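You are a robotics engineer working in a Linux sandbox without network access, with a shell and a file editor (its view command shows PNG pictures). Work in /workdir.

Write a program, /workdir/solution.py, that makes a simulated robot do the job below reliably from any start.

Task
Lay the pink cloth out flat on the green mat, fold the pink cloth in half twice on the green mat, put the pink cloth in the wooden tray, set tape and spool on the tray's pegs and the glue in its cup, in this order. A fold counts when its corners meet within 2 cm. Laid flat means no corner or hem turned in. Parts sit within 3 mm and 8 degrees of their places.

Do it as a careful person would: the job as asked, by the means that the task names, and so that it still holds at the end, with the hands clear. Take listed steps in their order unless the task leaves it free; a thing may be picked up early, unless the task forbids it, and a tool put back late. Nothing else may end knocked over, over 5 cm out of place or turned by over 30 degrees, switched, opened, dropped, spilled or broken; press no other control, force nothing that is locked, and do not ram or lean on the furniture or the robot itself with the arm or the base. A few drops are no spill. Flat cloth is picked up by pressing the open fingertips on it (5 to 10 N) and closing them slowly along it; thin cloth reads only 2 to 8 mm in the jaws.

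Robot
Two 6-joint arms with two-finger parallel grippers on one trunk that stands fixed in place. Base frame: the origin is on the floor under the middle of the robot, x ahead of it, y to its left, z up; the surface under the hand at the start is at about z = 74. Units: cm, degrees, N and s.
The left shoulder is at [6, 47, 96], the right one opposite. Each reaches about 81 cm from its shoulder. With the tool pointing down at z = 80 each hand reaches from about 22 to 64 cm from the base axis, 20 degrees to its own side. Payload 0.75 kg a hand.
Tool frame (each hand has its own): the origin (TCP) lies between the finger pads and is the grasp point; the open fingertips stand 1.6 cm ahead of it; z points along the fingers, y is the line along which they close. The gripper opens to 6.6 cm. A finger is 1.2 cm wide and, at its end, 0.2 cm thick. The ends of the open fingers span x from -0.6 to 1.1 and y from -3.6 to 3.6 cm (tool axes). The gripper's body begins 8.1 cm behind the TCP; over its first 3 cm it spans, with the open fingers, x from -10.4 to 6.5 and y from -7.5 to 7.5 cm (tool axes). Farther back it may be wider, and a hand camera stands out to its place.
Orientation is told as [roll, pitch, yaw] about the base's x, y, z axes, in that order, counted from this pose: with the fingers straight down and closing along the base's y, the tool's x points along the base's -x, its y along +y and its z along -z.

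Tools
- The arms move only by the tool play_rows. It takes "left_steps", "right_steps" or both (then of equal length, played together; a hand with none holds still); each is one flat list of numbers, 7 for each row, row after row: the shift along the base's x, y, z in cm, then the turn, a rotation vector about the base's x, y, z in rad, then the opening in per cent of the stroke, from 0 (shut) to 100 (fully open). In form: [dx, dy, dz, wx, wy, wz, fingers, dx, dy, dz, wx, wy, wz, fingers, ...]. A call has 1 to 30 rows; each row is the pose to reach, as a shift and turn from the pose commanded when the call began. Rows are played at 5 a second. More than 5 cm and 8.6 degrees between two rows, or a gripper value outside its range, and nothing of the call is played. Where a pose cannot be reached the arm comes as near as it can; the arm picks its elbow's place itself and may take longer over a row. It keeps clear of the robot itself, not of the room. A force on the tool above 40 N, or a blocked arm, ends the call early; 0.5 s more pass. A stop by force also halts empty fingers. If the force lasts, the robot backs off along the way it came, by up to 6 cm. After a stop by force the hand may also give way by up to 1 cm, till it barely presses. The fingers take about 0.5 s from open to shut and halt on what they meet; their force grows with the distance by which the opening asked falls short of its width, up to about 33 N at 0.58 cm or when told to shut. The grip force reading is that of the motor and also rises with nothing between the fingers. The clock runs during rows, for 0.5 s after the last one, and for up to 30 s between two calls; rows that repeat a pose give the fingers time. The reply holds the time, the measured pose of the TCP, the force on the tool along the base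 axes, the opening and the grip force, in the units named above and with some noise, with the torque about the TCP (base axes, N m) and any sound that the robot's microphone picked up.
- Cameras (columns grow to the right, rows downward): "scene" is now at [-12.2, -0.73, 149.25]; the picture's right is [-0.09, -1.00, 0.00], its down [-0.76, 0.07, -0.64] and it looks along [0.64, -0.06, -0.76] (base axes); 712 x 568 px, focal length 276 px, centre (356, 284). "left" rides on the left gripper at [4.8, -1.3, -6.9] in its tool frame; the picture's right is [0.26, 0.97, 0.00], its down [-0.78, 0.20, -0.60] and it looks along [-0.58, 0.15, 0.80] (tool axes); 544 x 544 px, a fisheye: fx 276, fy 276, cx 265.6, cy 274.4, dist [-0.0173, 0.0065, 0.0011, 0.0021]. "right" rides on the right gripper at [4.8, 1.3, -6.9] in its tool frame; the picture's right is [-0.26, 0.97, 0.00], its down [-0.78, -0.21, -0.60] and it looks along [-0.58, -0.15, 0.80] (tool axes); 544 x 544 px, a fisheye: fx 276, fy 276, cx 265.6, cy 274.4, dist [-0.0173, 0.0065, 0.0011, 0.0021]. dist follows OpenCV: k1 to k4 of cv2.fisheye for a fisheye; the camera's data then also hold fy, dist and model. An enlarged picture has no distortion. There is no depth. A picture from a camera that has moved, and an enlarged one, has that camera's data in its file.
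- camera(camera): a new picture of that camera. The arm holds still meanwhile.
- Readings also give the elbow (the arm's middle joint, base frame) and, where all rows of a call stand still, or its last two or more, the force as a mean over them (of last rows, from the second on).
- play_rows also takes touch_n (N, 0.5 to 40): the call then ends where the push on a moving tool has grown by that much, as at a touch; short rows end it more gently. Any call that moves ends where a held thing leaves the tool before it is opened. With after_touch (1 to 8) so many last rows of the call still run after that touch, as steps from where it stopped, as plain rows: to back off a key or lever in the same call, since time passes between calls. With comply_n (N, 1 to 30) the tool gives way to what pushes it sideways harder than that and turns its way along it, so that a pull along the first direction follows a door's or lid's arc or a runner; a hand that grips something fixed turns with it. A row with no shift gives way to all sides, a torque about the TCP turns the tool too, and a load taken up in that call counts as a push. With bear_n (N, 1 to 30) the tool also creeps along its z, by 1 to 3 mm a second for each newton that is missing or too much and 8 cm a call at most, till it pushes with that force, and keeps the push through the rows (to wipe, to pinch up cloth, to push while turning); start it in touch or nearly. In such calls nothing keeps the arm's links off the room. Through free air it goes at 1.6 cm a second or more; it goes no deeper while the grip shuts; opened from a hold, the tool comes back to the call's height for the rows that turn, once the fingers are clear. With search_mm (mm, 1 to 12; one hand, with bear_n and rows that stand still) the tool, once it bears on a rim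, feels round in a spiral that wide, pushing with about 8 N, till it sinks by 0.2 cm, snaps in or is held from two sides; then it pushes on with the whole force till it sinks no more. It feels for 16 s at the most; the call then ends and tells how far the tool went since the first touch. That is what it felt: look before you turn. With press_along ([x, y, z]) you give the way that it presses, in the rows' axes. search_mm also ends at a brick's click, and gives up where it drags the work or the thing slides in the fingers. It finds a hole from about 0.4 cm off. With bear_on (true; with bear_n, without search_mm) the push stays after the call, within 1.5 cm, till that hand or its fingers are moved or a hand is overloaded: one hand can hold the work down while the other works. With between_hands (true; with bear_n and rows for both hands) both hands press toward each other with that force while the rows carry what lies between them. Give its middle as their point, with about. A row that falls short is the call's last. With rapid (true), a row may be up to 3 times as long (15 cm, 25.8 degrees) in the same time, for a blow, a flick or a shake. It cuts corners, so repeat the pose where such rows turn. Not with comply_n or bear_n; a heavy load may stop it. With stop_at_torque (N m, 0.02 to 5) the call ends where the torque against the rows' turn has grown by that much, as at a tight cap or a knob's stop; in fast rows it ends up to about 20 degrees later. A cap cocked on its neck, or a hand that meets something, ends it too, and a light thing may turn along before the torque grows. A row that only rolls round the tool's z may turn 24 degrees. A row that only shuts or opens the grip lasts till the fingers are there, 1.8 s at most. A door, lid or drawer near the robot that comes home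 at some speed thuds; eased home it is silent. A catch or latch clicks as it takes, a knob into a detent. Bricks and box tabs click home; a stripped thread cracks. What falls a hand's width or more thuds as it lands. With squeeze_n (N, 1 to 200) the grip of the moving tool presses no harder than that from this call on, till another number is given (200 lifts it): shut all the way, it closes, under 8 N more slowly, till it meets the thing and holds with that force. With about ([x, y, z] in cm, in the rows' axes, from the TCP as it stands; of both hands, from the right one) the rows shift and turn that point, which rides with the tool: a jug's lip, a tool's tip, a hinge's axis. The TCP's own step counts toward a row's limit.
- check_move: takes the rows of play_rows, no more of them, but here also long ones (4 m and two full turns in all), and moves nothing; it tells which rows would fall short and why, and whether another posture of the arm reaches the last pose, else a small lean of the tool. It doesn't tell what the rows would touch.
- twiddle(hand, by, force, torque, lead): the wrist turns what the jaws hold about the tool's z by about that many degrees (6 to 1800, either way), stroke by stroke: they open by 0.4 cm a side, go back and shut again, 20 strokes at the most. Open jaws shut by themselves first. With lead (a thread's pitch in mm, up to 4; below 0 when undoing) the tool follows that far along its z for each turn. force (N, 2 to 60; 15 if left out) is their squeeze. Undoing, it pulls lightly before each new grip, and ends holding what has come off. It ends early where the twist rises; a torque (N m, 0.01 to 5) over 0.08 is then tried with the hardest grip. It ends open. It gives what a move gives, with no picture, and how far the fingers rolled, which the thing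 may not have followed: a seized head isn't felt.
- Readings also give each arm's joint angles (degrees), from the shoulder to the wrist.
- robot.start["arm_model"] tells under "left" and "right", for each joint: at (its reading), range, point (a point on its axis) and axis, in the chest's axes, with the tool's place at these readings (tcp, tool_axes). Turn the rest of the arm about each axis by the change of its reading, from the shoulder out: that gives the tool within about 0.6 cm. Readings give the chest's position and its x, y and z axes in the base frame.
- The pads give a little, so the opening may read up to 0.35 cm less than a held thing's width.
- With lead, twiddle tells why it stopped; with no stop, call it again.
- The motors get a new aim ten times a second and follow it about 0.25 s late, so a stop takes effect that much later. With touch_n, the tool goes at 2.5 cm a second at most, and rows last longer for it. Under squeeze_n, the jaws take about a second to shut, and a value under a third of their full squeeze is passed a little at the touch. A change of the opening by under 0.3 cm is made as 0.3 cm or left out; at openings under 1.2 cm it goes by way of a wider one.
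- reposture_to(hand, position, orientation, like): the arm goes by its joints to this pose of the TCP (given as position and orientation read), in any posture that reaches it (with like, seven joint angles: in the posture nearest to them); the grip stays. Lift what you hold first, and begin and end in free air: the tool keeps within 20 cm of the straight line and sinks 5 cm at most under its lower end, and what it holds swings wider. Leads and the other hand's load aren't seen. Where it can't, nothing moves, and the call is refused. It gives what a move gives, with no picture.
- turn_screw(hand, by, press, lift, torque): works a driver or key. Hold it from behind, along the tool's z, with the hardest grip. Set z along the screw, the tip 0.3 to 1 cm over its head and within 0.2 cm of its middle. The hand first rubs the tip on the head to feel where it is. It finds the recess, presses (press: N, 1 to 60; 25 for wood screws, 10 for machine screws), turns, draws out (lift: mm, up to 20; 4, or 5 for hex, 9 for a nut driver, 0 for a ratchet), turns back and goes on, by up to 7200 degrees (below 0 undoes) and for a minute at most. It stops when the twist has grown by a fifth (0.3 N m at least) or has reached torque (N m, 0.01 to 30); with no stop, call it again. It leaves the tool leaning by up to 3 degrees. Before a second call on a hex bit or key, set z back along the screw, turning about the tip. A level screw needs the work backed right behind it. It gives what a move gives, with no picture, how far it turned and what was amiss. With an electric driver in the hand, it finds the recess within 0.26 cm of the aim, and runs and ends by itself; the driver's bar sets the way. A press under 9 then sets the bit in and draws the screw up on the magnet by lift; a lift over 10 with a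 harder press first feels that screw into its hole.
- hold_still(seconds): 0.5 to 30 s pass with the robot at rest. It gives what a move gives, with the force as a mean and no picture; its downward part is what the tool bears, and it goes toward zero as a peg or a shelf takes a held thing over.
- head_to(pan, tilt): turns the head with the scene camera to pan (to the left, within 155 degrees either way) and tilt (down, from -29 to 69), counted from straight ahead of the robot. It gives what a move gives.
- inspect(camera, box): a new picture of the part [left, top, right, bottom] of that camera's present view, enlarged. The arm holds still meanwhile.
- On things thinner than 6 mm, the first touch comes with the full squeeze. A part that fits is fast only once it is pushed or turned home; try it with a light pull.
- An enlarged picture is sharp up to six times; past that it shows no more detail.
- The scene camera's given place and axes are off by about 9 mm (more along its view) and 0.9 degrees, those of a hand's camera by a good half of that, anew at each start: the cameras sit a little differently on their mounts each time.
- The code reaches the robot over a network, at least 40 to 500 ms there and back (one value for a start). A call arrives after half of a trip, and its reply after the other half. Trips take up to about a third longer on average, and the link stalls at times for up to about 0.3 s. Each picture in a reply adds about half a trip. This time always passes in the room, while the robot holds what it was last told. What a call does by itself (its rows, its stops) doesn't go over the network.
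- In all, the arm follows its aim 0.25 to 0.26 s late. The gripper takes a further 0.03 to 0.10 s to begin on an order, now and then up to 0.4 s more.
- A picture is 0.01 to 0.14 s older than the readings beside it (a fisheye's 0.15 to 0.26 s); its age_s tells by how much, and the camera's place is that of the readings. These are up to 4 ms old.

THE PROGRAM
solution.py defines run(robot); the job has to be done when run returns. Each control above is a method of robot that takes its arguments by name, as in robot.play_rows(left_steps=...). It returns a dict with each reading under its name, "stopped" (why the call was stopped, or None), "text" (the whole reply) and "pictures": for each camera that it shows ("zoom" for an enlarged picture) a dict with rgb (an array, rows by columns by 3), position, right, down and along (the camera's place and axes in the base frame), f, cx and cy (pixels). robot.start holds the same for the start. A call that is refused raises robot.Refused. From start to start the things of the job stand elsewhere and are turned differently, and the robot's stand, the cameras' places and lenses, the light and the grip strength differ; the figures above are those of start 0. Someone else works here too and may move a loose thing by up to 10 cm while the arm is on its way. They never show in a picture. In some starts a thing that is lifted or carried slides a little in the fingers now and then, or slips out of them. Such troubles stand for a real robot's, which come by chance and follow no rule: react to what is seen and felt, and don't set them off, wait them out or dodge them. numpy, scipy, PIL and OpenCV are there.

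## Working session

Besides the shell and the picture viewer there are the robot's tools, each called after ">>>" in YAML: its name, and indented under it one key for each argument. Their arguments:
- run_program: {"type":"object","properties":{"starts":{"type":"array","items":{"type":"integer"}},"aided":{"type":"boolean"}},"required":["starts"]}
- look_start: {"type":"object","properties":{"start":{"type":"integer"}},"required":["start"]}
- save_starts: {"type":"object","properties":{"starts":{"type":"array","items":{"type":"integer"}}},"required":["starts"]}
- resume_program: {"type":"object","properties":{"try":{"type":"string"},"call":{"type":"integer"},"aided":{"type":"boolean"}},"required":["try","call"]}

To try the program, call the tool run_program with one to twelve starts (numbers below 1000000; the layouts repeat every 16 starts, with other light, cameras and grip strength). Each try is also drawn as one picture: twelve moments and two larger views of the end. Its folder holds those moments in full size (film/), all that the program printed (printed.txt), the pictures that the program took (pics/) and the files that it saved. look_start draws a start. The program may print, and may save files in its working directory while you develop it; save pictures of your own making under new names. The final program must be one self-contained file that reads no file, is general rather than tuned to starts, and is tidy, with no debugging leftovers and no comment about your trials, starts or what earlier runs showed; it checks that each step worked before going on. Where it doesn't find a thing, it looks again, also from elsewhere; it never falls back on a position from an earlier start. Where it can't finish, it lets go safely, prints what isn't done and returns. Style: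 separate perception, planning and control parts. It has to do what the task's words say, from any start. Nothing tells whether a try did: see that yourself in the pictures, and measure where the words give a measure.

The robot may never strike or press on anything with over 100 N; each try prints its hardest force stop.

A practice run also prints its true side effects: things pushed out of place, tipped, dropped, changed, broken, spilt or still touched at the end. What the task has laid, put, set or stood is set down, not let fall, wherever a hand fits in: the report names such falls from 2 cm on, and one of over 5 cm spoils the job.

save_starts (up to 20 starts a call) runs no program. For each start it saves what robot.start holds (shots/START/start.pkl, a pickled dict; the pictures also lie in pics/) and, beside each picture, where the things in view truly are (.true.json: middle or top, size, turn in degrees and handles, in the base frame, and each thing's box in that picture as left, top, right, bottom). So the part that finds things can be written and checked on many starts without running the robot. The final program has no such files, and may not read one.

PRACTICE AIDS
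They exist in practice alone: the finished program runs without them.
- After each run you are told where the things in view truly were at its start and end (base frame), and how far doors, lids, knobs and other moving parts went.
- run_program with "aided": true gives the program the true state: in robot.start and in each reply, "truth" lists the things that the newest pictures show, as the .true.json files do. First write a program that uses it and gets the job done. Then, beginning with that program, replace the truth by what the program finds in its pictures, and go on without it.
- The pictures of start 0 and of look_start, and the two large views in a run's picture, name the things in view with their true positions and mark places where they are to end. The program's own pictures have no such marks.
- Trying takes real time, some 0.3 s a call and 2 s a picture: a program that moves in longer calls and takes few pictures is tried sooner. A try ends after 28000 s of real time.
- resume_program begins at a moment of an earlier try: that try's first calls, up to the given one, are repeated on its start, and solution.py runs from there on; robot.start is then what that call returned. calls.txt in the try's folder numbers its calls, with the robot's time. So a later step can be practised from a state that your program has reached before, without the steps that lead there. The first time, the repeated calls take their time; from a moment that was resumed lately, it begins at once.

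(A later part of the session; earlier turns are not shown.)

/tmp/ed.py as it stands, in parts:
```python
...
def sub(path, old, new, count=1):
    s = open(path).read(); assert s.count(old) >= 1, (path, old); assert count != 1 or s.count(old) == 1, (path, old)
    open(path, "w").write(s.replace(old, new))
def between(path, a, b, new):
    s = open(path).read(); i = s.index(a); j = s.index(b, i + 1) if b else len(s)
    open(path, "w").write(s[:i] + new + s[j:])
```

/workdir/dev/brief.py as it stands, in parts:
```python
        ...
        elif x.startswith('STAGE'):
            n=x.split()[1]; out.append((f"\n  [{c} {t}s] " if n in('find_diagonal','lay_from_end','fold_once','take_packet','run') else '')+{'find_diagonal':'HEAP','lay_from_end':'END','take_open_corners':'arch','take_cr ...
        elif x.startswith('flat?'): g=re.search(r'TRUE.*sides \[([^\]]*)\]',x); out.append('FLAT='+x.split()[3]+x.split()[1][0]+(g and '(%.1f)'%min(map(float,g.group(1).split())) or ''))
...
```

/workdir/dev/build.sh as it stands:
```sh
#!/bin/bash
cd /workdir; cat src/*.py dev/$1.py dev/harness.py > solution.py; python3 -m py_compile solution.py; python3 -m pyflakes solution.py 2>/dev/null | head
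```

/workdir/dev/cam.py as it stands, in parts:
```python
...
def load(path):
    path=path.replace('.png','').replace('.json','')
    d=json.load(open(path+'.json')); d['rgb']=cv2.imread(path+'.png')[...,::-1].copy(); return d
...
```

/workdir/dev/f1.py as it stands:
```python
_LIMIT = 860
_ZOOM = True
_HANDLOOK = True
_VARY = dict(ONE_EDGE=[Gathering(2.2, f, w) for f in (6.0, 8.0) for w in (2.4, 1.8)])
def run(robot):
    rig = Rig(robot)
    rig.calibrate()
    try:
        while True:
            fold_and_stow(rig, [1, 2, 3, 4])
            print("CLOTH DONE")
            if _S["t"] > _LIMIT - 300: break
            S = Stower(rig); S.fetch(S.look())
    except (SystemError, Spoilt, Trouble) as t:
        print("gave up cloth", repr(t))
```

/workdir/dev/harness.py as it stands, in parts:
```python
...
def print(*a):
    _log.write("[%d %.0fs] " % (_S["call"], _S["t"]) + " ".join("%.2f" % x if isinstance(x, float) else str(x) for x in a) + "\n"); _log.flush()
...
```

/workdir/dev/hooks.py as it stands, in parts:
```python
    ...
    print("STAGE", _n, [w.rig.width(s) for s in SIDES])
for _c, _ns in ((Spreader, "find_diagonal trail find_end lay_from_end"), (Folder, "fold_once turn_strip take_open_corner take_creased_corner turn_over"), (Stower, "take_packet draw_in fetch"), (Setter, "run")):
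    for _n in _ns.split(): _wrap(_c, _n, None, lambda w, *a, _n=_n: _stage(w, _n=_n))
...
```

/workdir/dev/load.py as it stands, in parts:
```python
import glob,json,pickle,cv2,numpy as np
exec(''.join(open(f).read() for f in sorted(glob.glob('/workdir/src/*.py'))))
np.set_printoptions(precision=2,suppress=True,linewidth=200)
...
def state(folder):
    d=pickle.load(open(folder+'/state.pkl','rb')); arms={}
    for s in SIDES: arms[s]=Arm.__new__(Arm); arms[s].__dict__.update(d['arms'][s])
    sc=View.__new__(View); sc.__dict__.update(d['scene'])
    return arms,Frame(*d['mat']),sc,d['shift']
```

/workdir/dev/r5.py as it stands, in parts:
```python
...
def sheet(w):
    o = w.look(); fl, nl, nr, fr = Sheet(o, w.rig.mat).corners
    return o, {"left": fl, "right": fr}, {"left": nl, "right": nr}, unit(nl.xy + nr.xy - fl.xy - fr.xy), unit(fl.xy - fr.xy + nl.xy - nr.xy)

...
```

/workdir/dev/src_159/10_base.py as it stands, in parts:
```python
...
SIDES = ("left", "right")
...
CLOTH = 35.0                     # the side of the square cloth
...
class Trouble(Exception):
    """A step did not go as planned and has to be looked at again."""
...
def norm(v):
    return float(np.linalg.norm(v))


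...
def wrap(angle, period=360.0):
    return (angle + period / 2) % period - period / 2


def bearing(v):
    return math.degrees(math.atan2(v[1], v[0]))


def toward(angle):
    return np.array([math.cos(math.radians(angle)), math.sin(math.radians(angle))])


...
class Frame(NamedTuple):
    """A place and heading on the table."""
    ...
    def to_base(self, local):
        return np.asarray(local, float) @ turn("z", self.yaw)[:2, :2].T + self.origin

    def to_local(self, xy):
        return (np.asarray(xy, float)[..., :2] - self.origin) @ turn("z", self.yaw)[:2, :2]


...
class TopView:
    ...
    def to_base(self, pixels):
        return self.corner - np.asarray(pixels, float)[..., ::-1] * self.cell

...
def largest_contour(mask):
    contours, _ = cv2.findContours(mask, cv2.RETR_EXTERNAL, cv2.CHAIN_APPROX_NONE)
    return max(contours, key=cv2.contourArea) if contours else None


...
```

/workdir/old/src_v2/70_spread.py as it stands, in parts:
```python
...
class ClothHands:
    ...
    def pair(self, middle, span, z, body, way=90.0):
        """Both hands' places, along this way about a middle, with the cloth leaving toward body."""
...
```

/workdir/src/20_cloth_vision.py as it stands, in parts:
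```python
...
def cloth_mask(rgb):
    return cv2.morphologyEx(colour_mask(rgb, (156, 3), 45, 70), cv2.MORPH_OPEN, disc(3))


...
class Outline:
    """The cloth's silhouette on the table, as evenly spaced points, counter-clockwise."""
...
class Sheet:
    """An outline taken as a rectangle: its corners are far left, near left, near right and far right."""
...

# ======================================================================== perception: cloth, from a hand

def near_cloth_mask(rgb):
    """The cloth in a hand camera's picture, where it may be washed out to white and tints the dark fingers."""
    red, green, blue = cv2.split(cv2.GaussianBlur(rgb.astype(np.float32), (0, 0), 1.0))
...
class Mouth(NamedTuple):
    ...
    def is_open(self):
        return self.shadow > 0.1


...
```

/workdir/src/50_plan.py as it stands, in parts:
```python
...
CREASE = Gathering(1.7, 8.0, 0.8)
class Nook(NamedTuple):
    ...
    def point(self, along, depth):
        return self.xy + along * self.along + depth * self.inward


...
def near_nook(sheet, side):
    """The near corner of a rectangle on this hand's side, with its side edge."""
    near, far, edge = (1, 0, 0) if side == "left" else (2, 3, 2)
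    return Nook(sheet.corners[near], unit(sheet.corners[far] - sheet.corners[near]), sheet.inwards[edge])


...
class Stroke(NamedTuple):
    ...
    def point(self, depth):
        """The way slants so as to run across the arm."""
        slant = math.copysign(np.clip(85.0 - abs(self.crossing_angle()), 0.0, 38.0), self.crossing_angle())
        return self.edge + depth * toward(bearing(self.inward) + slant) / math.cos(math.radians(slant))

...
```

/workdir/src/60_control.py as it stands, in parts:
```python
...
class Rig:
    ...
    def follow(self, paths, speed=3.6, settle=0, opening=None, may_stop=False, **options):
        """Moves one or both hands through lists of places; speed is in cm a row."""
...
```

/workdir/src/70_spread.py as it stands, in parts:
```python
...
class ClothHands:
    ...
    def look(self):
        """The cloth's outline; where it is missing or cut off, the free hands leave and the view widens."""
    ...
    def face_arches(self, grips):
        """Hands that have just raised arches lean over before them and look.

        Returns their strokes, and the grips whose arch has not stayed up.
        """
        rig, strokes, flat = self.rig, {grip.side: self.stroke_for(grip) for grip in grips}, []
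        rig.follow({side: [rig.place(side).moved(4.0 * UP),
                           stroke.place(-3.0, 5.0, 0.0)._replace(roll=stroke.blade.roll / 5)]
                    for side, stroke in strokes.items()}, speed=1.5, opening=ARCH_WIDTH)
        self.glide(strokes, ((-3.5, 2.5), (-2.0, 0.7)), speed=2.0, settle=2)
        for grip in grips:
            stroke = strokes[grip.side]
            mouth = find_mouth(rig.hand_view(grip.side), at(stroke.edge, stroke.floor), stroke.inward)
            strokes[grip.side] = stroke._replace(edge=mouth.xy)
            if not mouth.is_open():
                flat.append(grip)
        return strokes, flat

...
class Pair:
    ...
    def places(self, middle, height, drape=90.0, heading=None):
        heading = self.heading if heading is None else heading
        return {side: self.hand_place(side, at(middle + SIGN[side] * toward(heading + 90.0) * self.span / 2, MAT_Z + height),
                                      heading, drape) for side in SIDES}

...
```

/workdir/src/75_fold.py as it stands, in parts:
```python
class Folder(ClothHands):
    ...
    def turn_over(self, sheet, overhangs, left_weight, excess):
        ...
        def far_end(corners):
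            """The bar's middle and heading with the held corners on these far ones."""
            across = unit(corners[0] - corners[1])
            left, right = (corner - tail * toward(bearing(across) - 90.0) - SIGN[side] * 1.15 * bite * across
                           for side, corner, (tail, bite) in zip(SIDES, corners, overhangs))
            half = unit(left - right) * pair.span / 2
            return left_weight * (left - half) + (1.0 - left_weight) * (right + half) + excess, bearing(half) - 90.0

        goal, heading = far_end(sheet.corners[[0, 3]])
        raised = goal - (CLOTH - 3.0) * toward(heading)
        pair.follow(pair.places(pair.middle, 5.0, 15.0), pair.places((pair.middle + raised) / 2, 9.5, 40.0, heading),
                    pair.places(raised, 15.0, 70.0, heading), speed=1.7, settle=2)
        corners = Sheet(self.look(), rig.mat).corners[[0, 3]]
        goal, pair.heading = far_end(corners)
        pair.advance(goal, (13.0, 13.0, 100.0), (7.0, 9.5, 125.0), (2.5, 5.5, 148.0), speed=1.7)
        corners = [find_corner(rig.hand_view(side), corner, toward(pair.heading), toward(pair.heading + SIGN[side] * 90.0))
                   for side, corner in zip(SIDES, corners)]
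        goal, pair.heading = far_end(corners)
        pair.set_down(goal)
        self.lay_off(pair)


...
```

View /tmp/m.png

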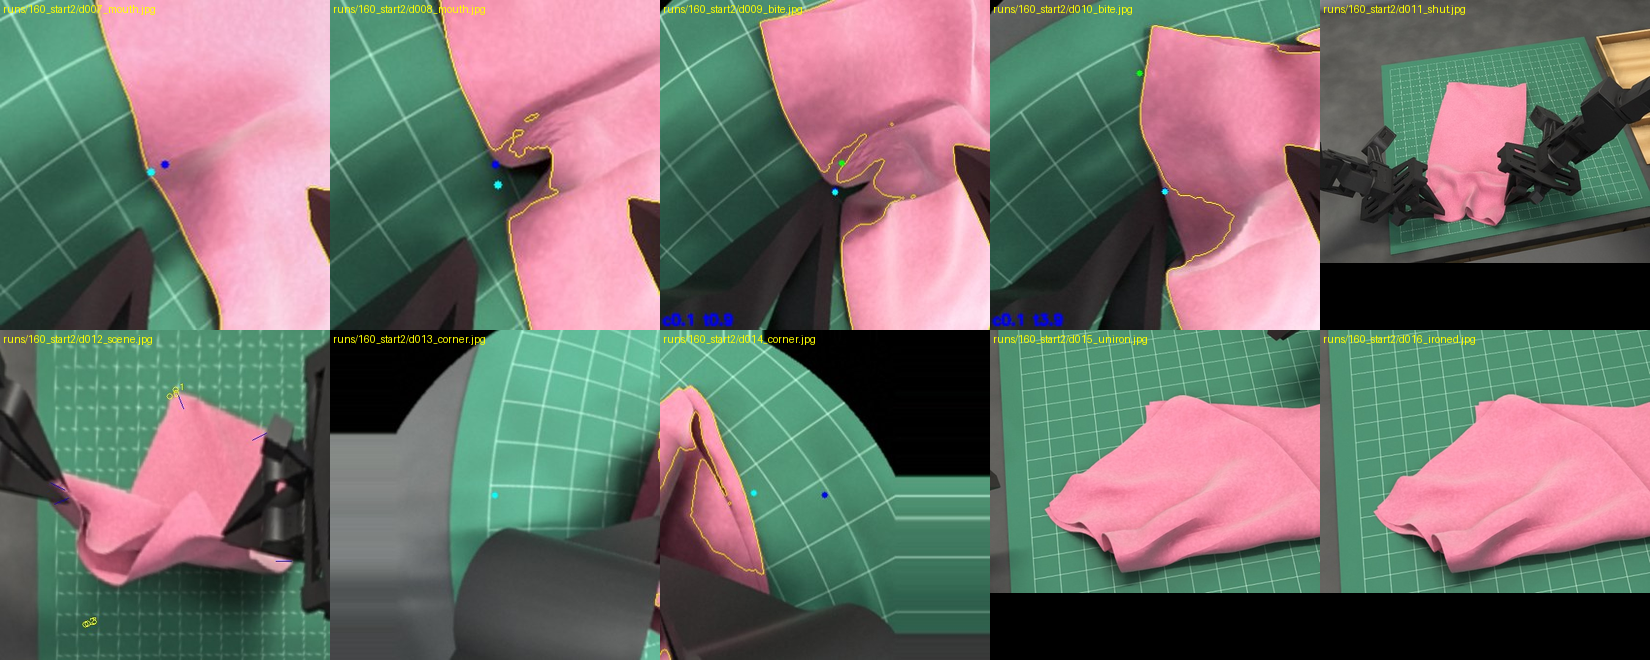

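```bash
cd /workdir; cat > /tmp/e2.py <<'EOF'
exec(open("/tmp/ed.py").read())
V, P, C, S, F = ("/workdir/src/" + n for n in ("20_cloth_vision.py", "50_plan.py", "60_control.py", "70_spread.py", "75_fold.py"))
sub(V, '''

# ======================================================================== perception: cloth, from a hand
''', '''

def find_far_corners(outline, heading, width):
    """The left and right corners of an end of this width that faces about this way; a hand may hide the right one."""
    forward, leftward = Frame(np.zeros(2), heading).to_local(outline.points).T
    far = forward > forward.max() - 7.0
    left, right = (np.where(far, forward + sign * leftward, -np.inf).argmax() for sign in (1, -1))
    hem = np.roll(outline.points, -right, 0)[:(left - right) % len(far)][10:-10]
    if len(hem) < 15:
        raise Trouble("the far end is not in view")
    *way, x, y = cv2.fitLine(hem.astype(np.float32), cv2.DIST_L1, 0, 0.01, 0.01).ravel()
    end = Frame(np.array([x, y], float), heading + wrap(bearing(way) - 90.0 - heading, 180.0))
    beyond, across = end.to_local(outline.points).T
    across = across[beyond > -3.0]
    hidden = np.ptp(across) < width - 1.5
    return end.to_base([[0.0, across.max()], [0.0, across.max() - width if hidden else across.min()]])


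# ======================================================================== perception: cloth, from a hand
''')
sub(S, "            if not mouth.is_open():\n", "            if not mouth.is_open() and grip.gathering != CREASE:\n")
between(F, "        goal, heading = far_end(sheet.corners[[0, 3]])", "        goal, pair.heading = far_end(corners)\n        pair.advance", '''        axis = bearing(sheet.middles[3] - sheet.middles[1])
        left, right = (near_nook(sheet, side).point(*overhang) for side, overhang in zip(SIDES, overhangs))
        heading = bearing(left - right) - 90.0
        raised = far_end(sheet.corners[[0, 3]])[0] - (CLOTH - 3.0) * toward(axis)
        pair.follow(pair.places(pair.middle, 5.0, 15.0), pair.places((pair.middle + raised) / 2, 9.5, 40.0, heading),
                    pair.places(raised, 15.0, 70.0, heading), speed=1.7, settle=2)
        corners = find_far_corners(self.look(), axis, sheet.sides[3])
''')
EOF
python3 /tmp/e2.py; cat > /tmp/t.py <<'EOF'
exec(open('/workdir/dev/load.py').read())
import re,os
# the look in turn_over is the first 'look' after STAGE turn_over: find its picture by call number
for d in sorted(glob.glob('/workdir/runs/14[15]_start*'))+['/workdir/runs/%d_start2'%k for k in (158,159,160)]:
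    L=open(d+'/log.txt').read().split('\n')
    try: arms,mat,sc,shift=state(d)
    except Exception as e: continue
    for i,l in enumerate(L):
        if 'STAGE turn_over' in l:
            k=next((x for x in L[i:i+6] if ' look ' in x),None)
            if not k: continue
            name=re.search(r'look (\S+)',k).group(1); tr=np.array(eval(re.search(r'\[\[.*\]\]',k).group(0)))
            im=cv2.imread(d+'/'+name)[...,::-1]; cover=float(re.search(r'cover (\S+)',k).group(1))
            cell=.12 if cover*1225>400 else .071
            m=cloth_mask(np.ascontiguousarray(im)); c=largest_contour(m); pts=-cv2.approxPolyDP(c,1.0,True)[:,0][:,::-1]*cell
            o=Outline(pts,None); strip=np.sort(np.linalg.norm(tr[:,None]-tr,axis=2),1)[:,1].max()<5
            try:
                f=find_far_corners(o,-2.0,17.0 if strip else 35.0); s=Sheet(o,Frame(np.zeros(2),0)).corners[[0,3]]
                print(d[-11:],name,'strip' if strip else 'sheet','w %.1f head %.0f'%(norm(f[0]-f[1]),bearing(f[0]-f[1])-90),'old w %.1f head %.0f'%(norm(s[0]-s[1]),bearing(s[0]-s[1])-90),(f-s).round(1).tolist())
            except Trouble as t: print(d,name,t)
EOF
python3 /tmp/t.py
```

```text
/141_start0 d014_scene.jpg sheet w 34.8 head -2 old w 32.9 head -2 [[0.1, 0.9], [0.0, -0.9]]
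/141_start0 d023_scene.jpg strip w 17.4 head -9 old w 17.8 head -9 [[0.1, 0.3], [-0.0, 0.7]]
/141_start1 d019_scene.jpg sheet w 34.9 head -1 old w 31.5 head -1 [[-0.1, 0.4], [-0.3, -3.0]]
/141_start1 d027_scene.jpg strip w 17.2 head -6 old w 16.4 head -5 [[0.1, 1.0], [-0.2, 0.3]]
141_start14 d021_scene.jpg sheet w 35.0 head -2 old w 32.9 head -2 [[0.1, 0.9], [-0.1, -1.1]]
/141_start2 d010_scene.jpg sheet w 34.9 head 3 old w 34.2 head 3 [[0.1, -0.0], [0.0, -0.7]]
/141_start2 d018_scene.jpg strip w 17.5 head -6 old w 17.7 head -6 [[0.1, 0.8], [0.1, 1.0]]
/141_start6 d013_scene.jpg sheet w 34.8 head 5 old w 33.2 head 5 [[-0.1, 0.2], [0.1, -1.4]]
/141_start6 d021_scene.jpg strip w 16.6 head -0 old w 16.2 head 0 [[0.2, 0.0], [-0.0, -0.4]]
/141_start7 d009_scene.jpg sheet w 34.3 head 2 old w 33.5 head 1 [[-0.3, -0.2], [-0.1, -0.9]]
/141_start7 d017_scene.jpg strip w 17.4 head -0 old w 17.3 head 1 [[0.1, 0.1], [-0.2, 0.0]]
/141_start9 d014_scene.jpg sheet w 34.9 head -0 old w 34.2 head -0 [[-0.0, 0.3], [-0.1, -0.3]]
/141_start9 d022_scene.jpg strip w 17.4 head -5 old w 18.0 head -4 [[0.0, -0.4], [-0.2, 0.2]]
/145_start0 d028_scene.jpg sheet w 34.5 head 0 old w 34.1 head -0 [[-0.1, 0.2], [0.0, -0.3]]
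/145_start1 d062_scene.jpg sheet w 34.9 head -7 old w 33.5 head -7 [[0.3, 1.5], [0.2, 0.2]]
145_start10 d030_scene.jpg sheet w 34.3 head 4 old w 34.1 head 4 [[-0.0, -0.2], [-0.0, -0.5]]
145_start10 d044_scene.jpg strip w 17.4 head -10 old w 16.7 head -10 [[0.2, 0.9], [0.0, 0.2]]
145_start12 d029_scene.jpg sheet w 34.9 head -5 old w 34.3 head -5 [[0.1, 0.2], [-0.0, -0.4]]
145_start15 d038_scene.jpg sheet w 34.3 head 5 old w 33.9 head 6 [[-0.1, -0.2], [-0.2, -0.6]]
/145_start2 d024_scene.jpg sheet w 34.3 head -5 old w 31.8 head -5 [[0.1, 0.8], [-0.2, -1.7]]
/145_start2 d038_scene.jpg strip w 17.0 head -19 old w 9.9 head -19 [[0.5, 1.5], [-1.9, -5.2]]
/145_start2 d069_scene.jpg sheet w 34.7 head 2 old w 34.7 head 2 [[0.0, -0.1], [-0.2, -0.1]]
/145_start4 d055_scene.jpg sheet w 34.7 head 3 old w 30.8 head 4 [[0.0, 0.3], [-0.0, -3.5]]
/145_start5 d078_scene.jpg sheet w 34.5 head 1 old w 31.7 head 1 [[0.2, 1.1], [0.1, -1.7]]
/145_start7 d045_scene.jpg sheet w 34.6 head 2 old w 33.1 head 2 [[-0.0, 0.2], [-0.1, -1.3]]
/158_start2 d013_scene.jpg strip w 17.0 head -9 old w 16.0 head -8 [[0.2, 1.3], [-0.1, 0.4]]
/159_start2 d013_scene.jpg strip w 17.1 head -10 old w 18.4 head -9 [[-0.1, -1.0], [-0.0, 0.4]]
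/160_start2 d012_scene.jpg strip w 17.0 head -23 old w 22.4 head 35 [[11.9, -10.6], [-7.7, -7.9]]
```

```bash
cd /workdir; sed -i 's/_LIMIT = 860/_LIMIT = 760/' dev/f1.py; python3 dev/t7.py 2>&1 | grep -v "^(" | cut -c1-100; cp -r src dev/src_161; dev/build.sh f1
```

```text
Frame(origin=array([ 50.1 , -10.95]), yaw=0.0)
[35.31 35.39 35.34 35.22] 0.23188409229836643
lay_from_end ok 68 0.6s {('left', np.float64(30.0), np.float64(10.0), np.float64(75.0)): (0.0, array
[('left', 'B-45/14', array([59.4 ,  6.98]), -75, 32, 2.0), ('right', 'B+45/0', array([ 59.31, -22.92
lay_from_end ok 84 0.6s {('right', np.float64(25.0), np.float64(-25.0), np.float64(110.0)): (0.0, ar
find_diagonal TROUBLE the cloth has slipped out
find_end ok 158 1.5s {}
fold_once ok 79 1.0s {('left', np.float64(30.0), np.float64(5.0), np.float64(80.0)): (0.0, array([ -
0.6878565305421169
turn_strip ok 20 0.1s {}
0.8900280718748697
fold_again TROUBLE a layer is not in the hand
fold_again ok 88 1.0s {('left', np.float64(30.0), np.float64(5.0), np.float64(75.0)): (0.0, array([ 
1.0402241156363132
take_packet ok 11 0.0s {}
draw_in ok 14 0.1s {}
fetch ok 0 0.0s {}
is_stowed ok 0 0.0s {}
Frame(origin=array([50.63, -9.16]), yaw=0.8593693706337291)
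[35.39 35.26 35.38 35.36] 0.2586919196447985
lay_from_end ok 68 0.6s {('left', np.float64(30.0), np.float64(10.0), np.float64(80.0)): (0.0, array
[('left', 'B-45/15', array([59.98,  8.74]), -75, 30, 1.9), ('right', 'B+36/0', array([ 59.82, -20.92
lay_from_end ok 84 0.6s {}
find_diagonal TROUBLE the cloth has slipped out
find_end ok 159 1.6s {}
fold_once ok 78 1.0s {('left', np.float64(30.0), np.float64(10.0), np.float64(80.0)): (0.0, array([ 
0.6963303849931108
turn_strip ok 19 0.1s {}
0.9015388392791301
fold_again TROUBLE a layer is not in the hand
fold_again ok 88 1.1s {('left', np.float64(30.0), np.float64(5.0), np.float64(75.0)): (0.0, array([ 
0.8867972309574021
take_packet ok 11 0.0s {}
draw_in ok 14 0.1s {}
fetch ok 0 0.0s {}
is_stowed ok 0 0.0s {}
```

>>> run_program:
  starts: [16,17,18,19,20,21,22,23,25,26,28,31]
  aided: true

```text
start 16: the program ran to its end; ended at 592 s after 290 calls; force stops 0; side effects: none; picture: runs/161_start16/film.png
truly, at the start (base frame, cm): pink cloth middle [48.2, 33.7, 76.1], its own corners [[37.5, 38.9, 75.9], [41.9, 29.7, 75.0], [42.6, 21.3, 76.7], [56.2, 37.4, 74.1]], 23% lying open; green mat top [49.0, -10.0, 74.2], turned -90.0 degrees; wooden tray top [56.0, -47.0, 74.5], turned -90.0 degrees; narrow green tape roll middle [29.2, -37.7, 74.8], turned 178.0 degrees; copper wire spool middle [29.8, -47.5, 76.0], turned -67.0 degrees; small white glue bottle middle [42.5, -64.5, 78.7], turned -23.0 degrees; wooden tray middle [51.5, -47.0, 75.7], turned -90.0 degrees
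truly, at the end (base frame, cm): pink cloth middle [56.2, -45.9, 75.0], its own corners [[47.6, -37.4, 74.6], [47.6, -38.0, 74.9], [48.5, -39.0, 74.9], [48.7, -38.0, 75.0]], 23% lying open; green mat top [49.0, -10.0, 74.2], turned -90.0 degrees; wooden tray top [56.0, -47.1, 74.5], turned -90.0 degrees; narrow green tape roll middle [29.2, -37.7, 74.8], turned 178.0 degrees; copper wire spool middle [29.8, -47.5, 76.0], turned -67.0 degrees; small white glue bottle middle [42.5, -64.5, 78.7], turned -23.0 degrees; wooden tray middle [51.5, -47.1, 75.7], turned -90.0 degrees

start 17: the program ran to its end; ended at 771 s after 300 calls; force stops 0; side effects: none; picture: runs/161_start17/film.png
truly, at the start (base frame, cm): pink cloth middle [45.8, 35.7, 76.7], its own corners [[35.0, 41.4, 74.1], [40.2, 32.4, 77.1], [40.0, 25.0, 74.1], [53.9, 41.6, 74.1]], 23% lying open; green mat top [44.0, -5.0, 74.2], turned -90.0 degrees; wooden tray top [51.0, -42.0, 74.5], turned -90.0 degrees; narrow green tape roll middle [24.0, -33.5, 74.8], turned -177.0 degrees; copper wire spool middle [24.9, -43.6, 76.0], turned -179.0 degrees; small white glue bottle middle [25.1, -55.0, 78.7], turned 149.0 degrees; wooden tray middle [46.5, -42.0, 75.7], turned -90.0 degrees
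truly, at the end (base frame, cm): pink cloth middle [47.3, -1.4, 74.3], its own corners [[64.7, -19.2, 74.6], [34.9, -14.7, 74.3], [30.3, 16.4, 74.3], [62.6, 12.1, 76.9]], 96% lying open; green mat top [44.0, -5.0, 74.2], turned -90.0 degrees; wooden tray top [50.7, -42.4, 74.5], turned -90.0 degrees; narrow green tape roll middle [24.0, -33.5, 74.8], turned -177.0 degrees; copper wire spool middle [24.9, -43.6, 76.0], turned -179.0 degrees; small white glue bottle middle [25.1, -55.0, 78.7], turned 149.0 degrees; wooden tray middle [46.2, -42.4, 75.7], turned -90.0 degrees

start 18: the program ran to its end; ended at 681 s after 316 calls; force stops 0; side effects: none; picture: runs/161_start18/film.png
truly, at the start (base frame, cm): pink cloth middle [48.3, 31.3, 76.6], its own corners [[42.0, 41.1, 74.6], [41.3, 31.9, 75.2], [39.2, 21.7, 75.8], [56.8, 34.5, 74.1]], 26% lying open; green mat top [49.0, -10.0, 74.2], turned -90.0 degrees; wooden tray top [56.0, -47.0, 74.5], turned -90.0 degrees; narrow green tape roll middle [30.1, -37.9, 74.8], turned 178.0 degrees; copper wire spool middle [27.9, -45.9, 76.0], turned -173.0 degrees; small white glue bottle middle [29.2, -61.4, 78.7], turned -124.0 degrees; wooden tray middle [51.5, -47.0, 75.7], turned -90.0 degrees
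truly, at the end (base frame, cm): pink cloth middle [56.1, -45.0, 75.0], its own corners [[45.9, -37.1, 74.6], [50.4, -36.0, 74.6], [49.2, -38.6, 74.8], [46.2, -37.3, 74.7]], 26% lying open; green mat top [49.0, -10.0, 74.2], turned -90.0 degrees; wooden tray top [56.0, -47.1, 74.5], turned -90.0 degrees; narrow green tape roll middle [30.1, -37.9, 74.8], turned 178.0 degrees; copper wire spool middle [27.9, -45.9, 76.0], turned -173.0 degrees; small white glue bottle middle [29.2, -61.4, 78.7], turned -124.0 degrees; wooden tray middle [51.5, -47.1, 75.7], turned -90.0 degrees

start 19: the program ran to its end; ended at 786 s after 334 calls; force stops 0; side effects: none; picture: runs/161_start19/film.png
truly, at the start (base frame, cm): pink cloth middle [55.4, 30.5, 76.4], its own corners [[46.2, 37.8, 74.1], [49.5, 27.9, 76.2], [46.9, 21.9, 74.4], [62.0, 33.1, 77.7]], 19% lying open; green mat top [49.0, -10.0, 74.2], turned -90.0 degrees; wooden tray top [56.0, -47.0, 74.5], turned -90.0 degrees; narrow green tape roll middle [28.9, -39.4, 74.8], turned -175.0 degrees; copper wire spool middle [28.7, -46.6, 76.0], turned 172.0 degrees; small white glue bottle middle [39.8, -63.7, 78.7], turned 152.0 degrees; wooden tray middle [51.5, -47.0, 75.7], turned -90.0 degrees
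truly, at the end (base frame, cm): pink cloth middle [49.2, -6.5, 74.4], its own corners [[30.2, -22.0, 74.7], [36.8, 9.5, 74.3], [65.6, 9.5, 74.3], [64.6, -25.1, 74.3]], 92% lying open; green mat top [49.0, -10.0, 74.2], turned -90.0 degrees; wooden tray top [56.0, -47.0, 74.5], turned -90.0 degrees; narrow green tape roll middle [28.9, -39.4, 74.8], turned -175.0 degrees; copper wire spool middle [28.7, -46.6, 76.0], turned 172.0 degrees; small white glue bottle middle [39.8, -63.7, 78.7], turned 152.0 degrees; wooden tray middle [51.5, -47.0, 75.7], turned -90.0 degrees

start 20: the program ran to its end; ended at 837 s after 369 calls; force stops 0; side effects: none; picture: runs/161_start20/film.png
truly, at the start (base frame, cm): pink cloth middle [44.1, 35.9, 76.5], its own corners [[38.2, 45.5, 74.2], [38.7, 35.5, 74.1], [34.3, 26.9, 74.1], [50.5, 38.9, 74.0]], 27% lying open; green mat top [44.0, -5.0, 74.2], turned -90.0 degrees; wooden tray top [51.0, -42.0, 74.5], turned -90.0 degrees; narrow green tape roll middle [25.0, -32.5, 74.8], turned 180.0 degrees; copper wire spool middle [23.2, -39.9, 76.0], turned 179.0 degrees; small white glue bottle middle [24.4, -50.5, 78.7], turned 43.0 degrees; wooden tray middle [46.5, -42.0, 75.7], turned -90.0 degrees
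truly, at the end (base frame, cm): pink cloth middle [52.7, -0.1, 74.7], its own corners [[59.4, -11.6, 74.4], [67.1, 8.8, 74.2], [32.5, 7.4, 74.6], [42.4, -19.1, 74.5]], 65% lying open; green mat top [44.0, -5.0, 74.2], turned -90.0 degrees; wooden tray top [50.7, -42.1, 74.5], turned -90.0 degrees; narrow green tape roll middle [25.0, -32.5, 74.8], turned 180.0 degrees; copper wire spool middle [23.2, -39.9, 76.0], turned 179.0 degrees; small white glue bottle middle [24.4, -50.5, 78.7], turned 43.0 degrees; wooden tray middle [46.2, -42.1, 75.7], turned -90.0 degrees

start 21: the program ran to its end; ended at 580 s after 297 calls; force stops 0; side effects: none; picture: runs/161_start21/film.png
truly, at the start (base frame, cm): pink cloth middle [38.0, 35.4, 76.5], its own corners [[31.1, 45.6, 74.8], [32.3, 35.2, 76.5], [29.1, 24.3, 75.2], [49.7, 37.7, 74.1]], 27% lying open; green mat top [44.0, -5.0, 74.2], turned -90.0 degrees; wooden tray top [51.0, -42.0, 74.5], turned -90.0 degrees; narrow green tape roll middle [24.4, -36.3, 74.8], turned 173.0 degrees; copper wire spool middle [24.1, -59.1, 76.0], turned -120.0 degrees; small white glue bottle middle [24.8, -43.7, 78.7], turned 142.0 degrees; wooden tray middle [46.5, -42.0, 75.7], turned -90.0 degrees
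truly, at the end (base frame, cm): pink cloth middle [52.7, -41.1, 75.1], its own corners [[47.5, -30.9, 74.7], [45.9, -32.4, 74.8], [45.7, -32.5, 74.8], [46.6, -31.3, 74.9]], 24% lying open; green mat top [44.0, -5.0, 74.2], turned -90.0 degrees; wooden tray top [51.0, -42.0, 74.5], turned -90.0 degrees; narrow green tape roll middle [24.4, -36.3, 74.8], turned 173.0 degrees; copper wire spool middle [24.1, -59.1, 76.0], turned -120.0 degrees; small white glue bottle middle [24.8, -43.7, 78.7], turned 142.0 degrees; wooden tray middle [46.5, -42.0, 75.7], turned -90.0 degrees

start 22: the program ran to its end; ended at 814 s after 398 calls; force stops 0; side effects: none; picture: runs/161_start22/film.png
truly, at the start (base frame, cm): pink cloth middle [49.2, 29.6, 76.6], its own corners [[41.3, 37.7, 74.5], [43.7, 28.7, 74.2], [39.9, 23.0, 76.0], [56.9, 32.6, 74.1]], 23% lying open; green mat top [49.0, -10.0, 74.2], turned -90.0 degrees; wooden tray top [56.0, -47.0, 74.5], turned -90.0 degrees; narrow green tape roll middle [30.3, -39.7, 74.8], turned -180.0 degrees; copper wire spool middle [30.5, -46.4, 76.0], turned 176.0 degrees; small white glue bottle middle [28.8, -62.5, 78.7], turned 161.0 degrees; wooden tray middle [51.5, -47.0, 75.7], turned -90.0 degrees
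truly, at the end (base frame, cm): pink cloth middle [47.7, -6.9, 74.4], its own corners [[29.2, -23.2, 74.3], [64.3, -24.4, 75.1], [65.9, 9.9, 74.4], [36.3, 6.5, 74.3]], 94% lying open; green mat top [49.0, -10.0, 74.2], turned -90.0 degrees; wooden tray top [55.8, -47.5, 74.5], turned -91.0 degrees; narrow green tape roll middle [30.3, -39.7, 74.8], turned -180.0 degrees; copper wire spool middle [30.5, -46.4, 76.0], turned 176.0 degrees; small white glue bottle middle [28.8, -62.5, 78.7], turned 161.0 degrees; wooden tray middle [51.3, -47.4, 75.7], turned -91.0 degrees

start 23: the program ran to its end; ended at 715 s after 346 calls; force stops 0; side effects: none; picture: runs/161_start23/film.png
truly, at the start (base frame, cm): pink cloth middle [47.4, 32.1, 76.5], its own corners [[36.7, 33.5, 74.3], [43.6, 27.7, 74.1], [43.6, 23.8, 74.6], [50.8, 37.3, 74.1]], 20% lying open; green mat top [49.0, -10.0, 74.2], turned -90.0 degrees; wooden tray top [56.0, -47.0, 74.5], turned -90.0 degrees; narrow green tape roll middle [29.9, -39.7, 74.8], turned -175.0 degrees; copper wire spool middle [30.6, -46.9, 76.0], turned 172.0 degrees; small white glue bottle middle [30.0, -54.9, 78.7], turned -167.0 degrees; wooden tray middle [51.5, -47.0, 75.7], turned -90.0 degrees
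truly, at the end (base frame, cm): pink cloth middle [56.0, -46.9, 75.0], its own corners [[48.0, -38.4, 74.6], [50.3, -39.9, 75.1], [48.7, -38.8, 74.7], [47.7, -39.1, 74.7]], 24% lying open; green mat top [49.0, -10.0, 74.2], turned -90.0 degrees; wooden tray top [55.9, -47.1, 74.5], turned -90.0 degrees; narrow green tape roll middle [29.9, -39.7, 74.8], turned -175.0 degrees; copper wire spool middle [30.6, -46.9, 76.0], turned 172.0 degrees; small white glue bottle middle [30.0, -54.9, 78.7], turned -167.0 degrees; wooden tray middle [51.4, -47.1, 75.7], turned -90.0 degrees

start 25: the program ran to its end; ended at 838 s after 339 calls; force stops 0; side effects: none; picture: runs/161_start25/film.png
truly, at the start (base frame, cm): pink cloth middle [45.2, 39.9, 76.3], its own corners [[34.0, 44.1, 74.2], [43.3, 36.9, 74.1], [43.8, 32.3, 77.2], [51.1, 48.9, 74.1]], 26% lying open; green mat top [44.0, -5.0, 74.2], turned -90.0 degrees; wooden tray top [51.0, -42.0, 74.5], turned -90.0 degrees; narrow green tape roll middle [24.6, -33.8, 74.8], turned -164.0 degrees; copper wire spool middle [24.6, -42.4, 76.0], turned 148.0 degrees; small white glue bottle middle [23.8, -52.7, 78.7], turned -32.0 degrees; wooden tray middle [46.5, -42.0, 75.7], turned -90.0 degrees
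truly, at the end (base frame, cm): pink cloth middle [46.4, -3.9, 74.3], its own corners [[63.6, -21.2, 74.6], [29.4, -21.6, 74.3], [28.9, 13.4, 74.5], [62.5, 11.9, 75.5]], 97% lying open; green mat top [44.0, -5.0, 74.2], turned -90.0 degrees; wooden tray top [50.9, -42.0, 74.5], turned -90.0 degrees; narrow green tape roll middle [24.6, -33.8, 74.8], turned -164.0 degrees; copper wire spool middle [24.6, -42.4, 76.0], turned 148.0 degrees; small white glue bottle middle [23.8, -52.7, 78.7], turned -32.0 degrees; wooden tray middle [46.4, -42.0, 75.7], turned -90.0 degrees

start 26: the program ran to its end; ended at 806 s after 400 calls; force stops 0; side effects: none; picture: runs/161_start26/film.png
truly, at the start (base frame, cm): pink cloth middle [56.3, 28.9, 76.4], its own corners [[45.7, 35.5, 74.3], [50.3, 27.9, 75.8], [50.6, 16.2, 74.1], [67.4, 33.8, 74.1]], 28% lying open; green mat top [49.0, -10.0, 74.2], turned -90.0 degrees; wooden tray top [56.0, -47.0, 74.5], turned -90.0 degrees; narrow green tape roll middle [28.9, -38.6, 74.8], turned -180.0 degrees; copper wire spool middle [29.8, -46.6, 76.0], turned 174.0 degrees; small white glue bottle middle [29.4, -64.1, 78.7], turned 61.0 degrees; wooden tray middle [51.5, -47.0, 75.7], turned -90.0 degrees
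truly, at the end (base frame, cm): pink cloth middle [55.1, -9.1, 74.5], its own corners [[43.4, -28.6, 75.1], [39.3, 4.9, 74.3], [60.3, 11.0, 74.5], [57.4, -23.6, 74.3]], 69% lying open; green mat top [49.0, -10.0, 74.2], turned -90.0 degrees; wooden tray top [56.0, -47.1, 74.5], turned -90.0 degrees; narrow green tape roll middle [28.9, -38.6, 74.8], turned -180.0 degrees; copper wire spool middle [29.8, -46.6, 76.0], turned 174.0 degrees; small white glue bottle middle [29.4, -64.1, 78.7], turned 61.0 degrees; wooden tray middle [51.5, -47.1, 75.7], turned -90.0 degrees

start 28: the program ran to its end; ended at 1148 s after 502 calls; force stops 0; side effects: none; picture: runs/161_start28/film.png
truly, at the start (base frame, cm): pink cloth middle [42.6, 32.0, 76.5], its own corners [[31.5, 36.3, 75.1], [39.2, 29.0, 74.1], [38.2, 22.7, 77.0], [45.8, 38.4, 78.7]], 23% lying open; green mat top [49.0, -10.0, 74.2], turned -90.0 degrees; wooden tray top [56.0, -47.0, 74.5], turned -90.0 degrees; narrow green tape roll middle [29.6, -39.4, 74.8], turned 173.0 degrees; copper wire spool middle [27.9, -46.4, 76.0], turned -172.0 degrees; small white glue bottle middle [28.0, -57.4, 78.7], turned 175.0 degrees; wooden tray middle [51.5, -47.0, 75.7], turned -90.0 degrees
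truly, at the end (base frame, cm): pink cloth middle [44.2, -41.5, 76.8], its own corners [[41.8, -46.0, 79.2], [31.8, -39.6, 76.1], [32.4, -37.8, 75.9], [39.8, -44.1, 78.9]], 20% lying open; green mat top [49.0, -10.0, 74.2], turned -90.0 degrees; wooden tray top [56.0, -47.0, 74.5], turned -90.0 degrees; narrow green tape roll middle [29.6, -39.4, 74.8], turned 173.0 degrees; copper wire spool middle [27.9, -46.4, 76.0], turned -172.0 degrees; small white glue bottle middle [28.0, -57.4, 78.7], turned 175.0 degrees; wooden tray middle [51.5, -47.0, 75.7], turned -90.0 degrees

start 31: the program ran to its end; ended at 858 s after 382 calls; force stops 0; side effects: none; picture: runs/161_start31/film.png
truly, at the start (base frame, cm): pink cloth middle [37.5, 35.7, 76.3], its own corners [[27.5, 41.8, 74.1], [32.5, 32.8, 74.1], [30.8, 29.3, 74.3], [44.0, 41.3, 74.1]], 23% lying open; green mat top [44.0, -5.0, 74.2], turned -90.0 degrees; wooden tray top [51.0, -42.0, 74.5], turned -90.0 degrees; narrow green tape roll middle [24.9, -32.8, 74.8], turned 179.0 degrees; copper wire spool middle [25.3, -39.8, 76.0], turned -165.0 degrees; small white glue bottle middle [25.2, -52.0, 78.7], turned 154.0 degrees; wooden tray middle [46.5, -42.0, 75.7], turned -90.0 degrees
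truly, at the end (base frame, cm): pink cloth middle [44.4, -2.2, 74.3], its own corners [[60.9, 7.5, 75.3], [60.9, 7.6, 75.2], [26.0, 4.5, 74.3], [26.1, 4.7, 75.3]], 51% lying open; green mat top [44.0, -5.0, 74.2], turned -90.0 degrees; wooden tray top [50.7, -42.1, 74.5], turned -90.0 degrees; narrow green tape roll middle [24.9, -32.8, 74.8], turned 179.0 degrees; copper wire spool middle [25.3, -39.8, 76.0], turned -165.0 degrees; small white glue bottle middle [25.2, -52.0, 78.7], turned 154.0 degrees; wooden tray middle [46.2, -42.1, 75.7], turned -90.0 degrees
```

```bash
cd /workdir; python3 dev/brief.py runs/161_start* | sed -E 's/ [0-9]{3}:[0-9.]*//g; s/take_open_corner/open/g; s/take_creased_corner/crease/g' | cut -c1-260
```

```text
== runs/161_start16 
  [21 30s] HEAP Lb+ trail Rb+ find_end Rb+ <STOP r5 (right hand): changed by as much as > FLAT=7.34F(17.3) 
  [75 171s] END LbRb+ <STOP r3 (left hand): changed by as much as w> FLAT=0.58T(34.7) 
  [114 252s] fold_once LbRb+ flip F1=0.54(1.2) rot F1=0.51(1.2) open Lb+ <folding: a layer is not in the hand> F1=0.47(0.8) open Lb+ <folding: a layer is not in the hand> F1=0.22(1.0) open Lb+ crease Rb+ flip F2=0.75(0.9)[[51.8, <STOWED False gap 0.9 [[0.4, -0
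  [265 535s] take_packet Rp+ draw_in F2=1.36(1.9) <STOWED True gap 1.9 [[0.6, 0.1, 0.1], [0.4, > end 592s
== runs/161_start17 
  [21 33s] HEAP Lb+ trail Rb+ find_end Rb+ <STOP r7 (right hand): changed by as much as > Rb+ FLAT=19.02F(0.0) 
  [92 242s] END LpRp+ <STOP r4 (left hand): changed by as much as w> FLAT=7.72F(13.9) 
  [105 283s] END LbRb+ <STOP r4 (left hand): changed by as much as w> FLAT=2.05F(29.0) 
  [144 369s] END LpRp+ <STOP r4 (right hand): changed by as much as > FLAT=14.96F(6.6) 
  [157 406s] END LbRb+ FLAT=2.79F(27.2) 
  [195 488s] END LpRp+ <STOP r2 (right hand): changed by as much as > FLAT=7.32F(13.4) 
  [208 527s] HEAP Lb+ trail Rb+ find_end Rb+ <STOP r11 (right hand): changed by as much as> FLAT=8.97F(19.8) 
  [261 678s] END LbRb+ <STOP r6 (right hand): changed by as much as > FLAT=1.90F(30.1) <gave up cloth SystemError('time')> end 770s
== runs/161_start18 
  [21 32s] HEAP Lb+ trail Rb+ find_end Rb+ <STOP r7 (right hand): changed by as much as > FLAT=7.71F(18.0) 
  [74 188s] END LbRb+ <STOP r6 (right hand): changed by as much as > FLAT=4.18F(24.2) 
  [112 268s] END LbRb+ <STOP r5 (left hand): changed by as much as w> FLAT=1.04F(33.2) 
  [149 348s] END LbRb+ <STOP r5 (left hand): changed by as much as w> FLAT=0.73T(34.3) 
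  [187 427s] fold_once LbRb+ flip F1=0.70(0.4) rot F1=0.54(0.3) open Lb+ crease Rb+ flip F2=1.53(3.3)[[56.6, <STOWED False gap 3.3 [[1.5, -1.6, -0.1], [-0> 
  [291 626s] take_packet Rp+ draw_in F2=3.94(4.6) <STOWED True gap 4.6 [[2.5, 1.2, -0.1], [1.3,> end 680s
== runs/161_start19 
  [21 28s] HEAP Lb-[0.0,6.6] Lb+ trail Lb+ trail Lb+ trail Rb-[0.26,0.08] Rb+ find_end <STOP r9 (left hand): changed by as much as w> Lb+ <STOP r6 (left hand): changed by as much as w> Rb+ <STOP r2 (left hand): changed by as much as w> Lb+ 
  [204 499s] HEAP Lb+ trail Rb+ find_end Rb+ <STOP r8 (left hand): changed by as much as w> FLAT=7.62F(18.1) 
  [257 640s] END LbRb+ <STOP r5 (left hand): changed by as much as w> FLAT=1.03F(31.4) 
  [295 712s] END LbRb+ <STOP r4 (right hand): changed by as much as > FLAT=3.05F(28.8) <gave up cloth SystemError('time')> end 785s
== runs/161_start20 
  [21 27s] HEAP Lb-[0.0,6.6] Lb-[0.0,6.6] <STOP r19 (left hand): the held thing left th> Lb+ trail Rb+ find_end Lb+ <STOP r7 (left hand): changed by as much as w> FLAT=8.85F(16.6) 
  [109 236s] END LbRb+ FLAT=6.71F(22.0) 
  [148 310s] END LbRb+ <STOP r4 (left hand): changed by as much as w> FLAT=2.12F(33.9) 
  [186 382s] END LbRb-[0.0,4.22] <spreading: a corner is not in the hand> FLAT=2.14F(32.5) 
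  [206 423s] END LbRb+ <STOP r5 (right hand): changed by as much as > FLAT=0.91T(32.1) 
  [244 510s] END LpRp+ FLAT=6.99F(14.9) 
  [257 548s] HEAP Rb-[6.2,0.0] Lb+ trail Rb+ find_end Lb+ <STOP r7 (left hand): changed by as much as w> Lb+ <STOP r13 (right hand): changed by as much as> Rb+ <STOP r9 (left hand): changed by as much as w> FLAT=8.73F(18.6) <gave up cloth SystemError('time')> 
== runs/161_start21 
  [21 26s] HEAP Lb-[0.0,6.59] Lb+ trail Rb-[6.17,0.0] Rb+ trail Lb+ find_end Rb+ <STOP r6 (right hand): changed by as much as > FLAT=6.28F(19.6) 
  [128 287s] END LbRb+ <STOP r5 (left hand): changed by as much as w> FLAT=0.61T(34.7) 
  [167 358s] fold_once LbRb+ flip F1=0.62(1.1) rot F1=0.40(1.3) open Lb+ crease Rb+ flip F2=1.10(1.7)[[56.9, <STOWED False gap 1.7 [[0.6, -0.8, 0.1], [0.2> 
  [273 535s] take_packet Rp+ draw_in F2=1.17(2.4) <STOWED True gap 2.4 [[1.1, 0.9, -0.1], [0.2,> end 579s
== runs/161_start22 
  [21 26s] HEAP Lb-[0.0,6.59] <STOP r17 (left hand): the held thing left th> Lb+ trail Rb+ trail Lb+ find_end <STOP r9 (left hand): changed by as much as w> Rb+ <STOP r6 (right hand): changed by as much as > FLAT=5.78F(13.9) 
  [109 253s] END LbRb+ <STOP r4 (left hand): changed by as much as w> FLAT=7.47F(20.4) 
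  [155 345s] END LbRb-[0.0,4.14] <spreading: a corner is not in the hand> FLAT=7.83F(18.7) 
  [175 383s] END LbRb+ <STOP r7 (right hand): changed by as much as > FLAT=5.77F(23.8) 
  [214 455s] END LbRb+ <STOP r6 (left hand): changed by as much as w> FLAT=0.66T(34.2) 
  [253 532s] END LbRb+ <STOP r5 (left hand): changed by as much as w> FLAT=2.03F(29.2) 
  [292 609s] END <STOP r10 (left hand): changed by as much as > LbRb+ <STOP r5 (right hand): changed by as much as > FLAT=2.21F(30.2) 
  [333 683s] END LbRb-[0.0,4.14] <spreading: a corner is not in the hand> FLAT=2.30F(29.4) 
  [360 739s] END LbRb+ <STOP r6 (left hand): changed by as much as w> FLAT=1.78F(29.8) <gave up cloth SystemError('time')> end 814s
== runs/161_start23 
  [21 28s] HEAP Lb+ trail Rb+ trail <SHORT right [ 27.  13. 123.] [ 27.26  13.64 > Lb+ find_end 
  [82 186s] HEAP Rb+ trail Lb+ find_end Lb+ <STOP r6 (left hand): changed by as much as w> FLAT=8.37F(16.9) 
  [135 324s] END LbRb+ <STOP r5 (right hand): changed by as much as > FLAT=0.71T(32.8) 
  [175 398s] fold_once LbRb+ flip F1=0.72(2.2) rot F1=0.69(1.9) open Lb+ <folding: a layer is not in the hand> F1=0.68(1.9) open Lb+ crease Rb-[0.21,0.0] Rb+ flip F2=0.66(2.0)[[54.1, <STOWED False gap 2.0 [[-0.8, -1.1, 0.3], [0.> 
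  [321 664s] take_packet Rp+ draw_in F2=0.58(2.8) <STOWED True gap 2.8 [[1.6, -0.9, 0.3], [0.0,> end 715s
== runs/161_start25 
  [21 31s] HEAP Lb+ trail Rb+ find_end Lb+ <STOP r4 (left hand): changed by as much as w> Lb+ <STOP r8 (left hand): changed by as much as w> Rb-[0.18,0.0] Rb-[0.18,0.0] Rp+ <STOP r5 (right hand): changed by as much as > <spreading: the hands hold the cloth too
  [133 363s] HEAP Rb+ trail Lb+ find_end Rb+ <STOP r6 (right hand): changed by as much as > FLAT=6.28F(15.3) 
  [186 503s] END LbRb+ <STOP r5 (right hand): changed by as much as > FLAT=4.36F(26.3) 
  [225 588s] END LbRb+ FLAT=1.17F(33.7) 
  [263 668s] END LbRb+ <STOP r6 (left hand): changed by as much as w> FLAT=1.90F(31.6) 
  [301 752s] END LbRb+ <STOP r6 (right hand): changed by as much as > FLAT=1.41F(33.1) <gave up cloth SystemError('time')> end 837s
== runs/161_start26 
  [21 25s] HEAP Lb+ trail <STOP r9 (right hand): changed by as much as > Rb+ find_end Rb+ <STOP r8 (left hand): changed by as much as w> FLAT=8.55F(16.9) 
  [83 187s] END LbRb+ <STOP r6 (right hand): changed by as much as > FLAT=2.88F(28.9) 
  [122 256s] END LbRb+ <STOP r4 (right hand): changed by as much as > FLAT=1.04F(33.3) 
  [160 324s] END LbRb+ FLAT=2.78F(30.4) 
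  [199 397s] END <STOP r10 (left hand): changed by as much as > LbRb-[0.0,4.17] <spreading: a corner is not in the hand> FLAT=3.97F(29.7) 
  [221 436s] END LbRb+ FLAT=8.86F(14.5) 
  [260 513s] HEAP <STOP r8 (right hand): changed by as much as > Rb-[0.0,0.0] Lb+ trail Rb+ find_end Lb+ <STOP r3 (right hand): changed by as much as > FLAT=6.97F(21.3) 
  [331 684s] END LbRb-[0.14,0.0] <spreading: a corner is not in the hand> FLAT=9.13F(18.7) 
  [359 727s] END <STOP r11 (right hand): changed by as much as> LbRb+ FLAT=8.86F(14.9) <gave up cloth SystemError('time')> end 806s
== runs/161_start28 
  [21 32s] HEAP Lb+ trail Rb+ find_end <STOP r9 (right hand): changed by as much as > Lb+ <STOP r9 (left hand): changed by as much as w> FLAT=12.33F(8.5) 
  [82 212s] END LbRb+ <STOP r4 (left hand): changed by as much as w> FLAT=0.69T(34.2) 
  [120 293s] fold_once LbRb+ flip F1=0.86(1.0) rot F1=0.31(0.9) open Lb+ <folding: a layer is not in the hand> F1=0.85(0.7) open Lb+ crease Rb+ flip F2=6.12(9.5) <starting over with the cloth: the cloth does> 
  [247 550s] HEAP Lb+ trail Rb+ find_end Rb+ <STOP r6 (right hand): changed by as much as > FLAT=5.22F(21.3) 
  [300 702s] END LbRb+ FLAT=0.40T(34.3) 
  [346 810s] fold_once LbRb+ flip F1=0.67(0.9) rot F1=0.40(0.8) open Lb+ <folding: a layer is not in the hand> F1=0.38(2.1) open Lb+ <folding: a layer is not in the hand> F1=1.17(1.5) open <STOP r8 (left hand): changed by as much as w> Lb+ crease Rb+ flip F2=2
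== runs/161_start31 
  [21 32s] HEAP Lb+ trail <SHORT right [32.96 -3.55 76.55] [31.36 -3.06> Rb-[0.25,0.0] Rb+ find_end Lb+ <STOP r6 (right hand): changed by as much as > FLAT=6.34F(18.0) 
  [91 229s] END LbRb-[0.0,4.19] <spreading: a corner is not in the hand> FLAT=6.61F(17.6) 
  [111 272s] END LbRb+ FLAT=0.38T(33.9) 
  [150 359s] END LbRb+ <STOP r4 (right hand): changed by as much as > FLAT=1.32F(33.0) 
  [188 439s] END LbRb+ <STOP r5 (right hand): changed by as much as > FLAT=0.45T(33.8) 
  [227 525s] fold_once LbRb+ flip F1=0.29(1.0) rot F1=0.71(1.0) open Lb+ <folding: a layer is not in the hand> F1=1.02(1.2) open Lb+ <folding: a layer is not in the hand> F1=0.81(1.1) rot F1=1.28(1.0) open Lb+ <folding: a layer is not in the hand> F1=0.80(1.0)
```

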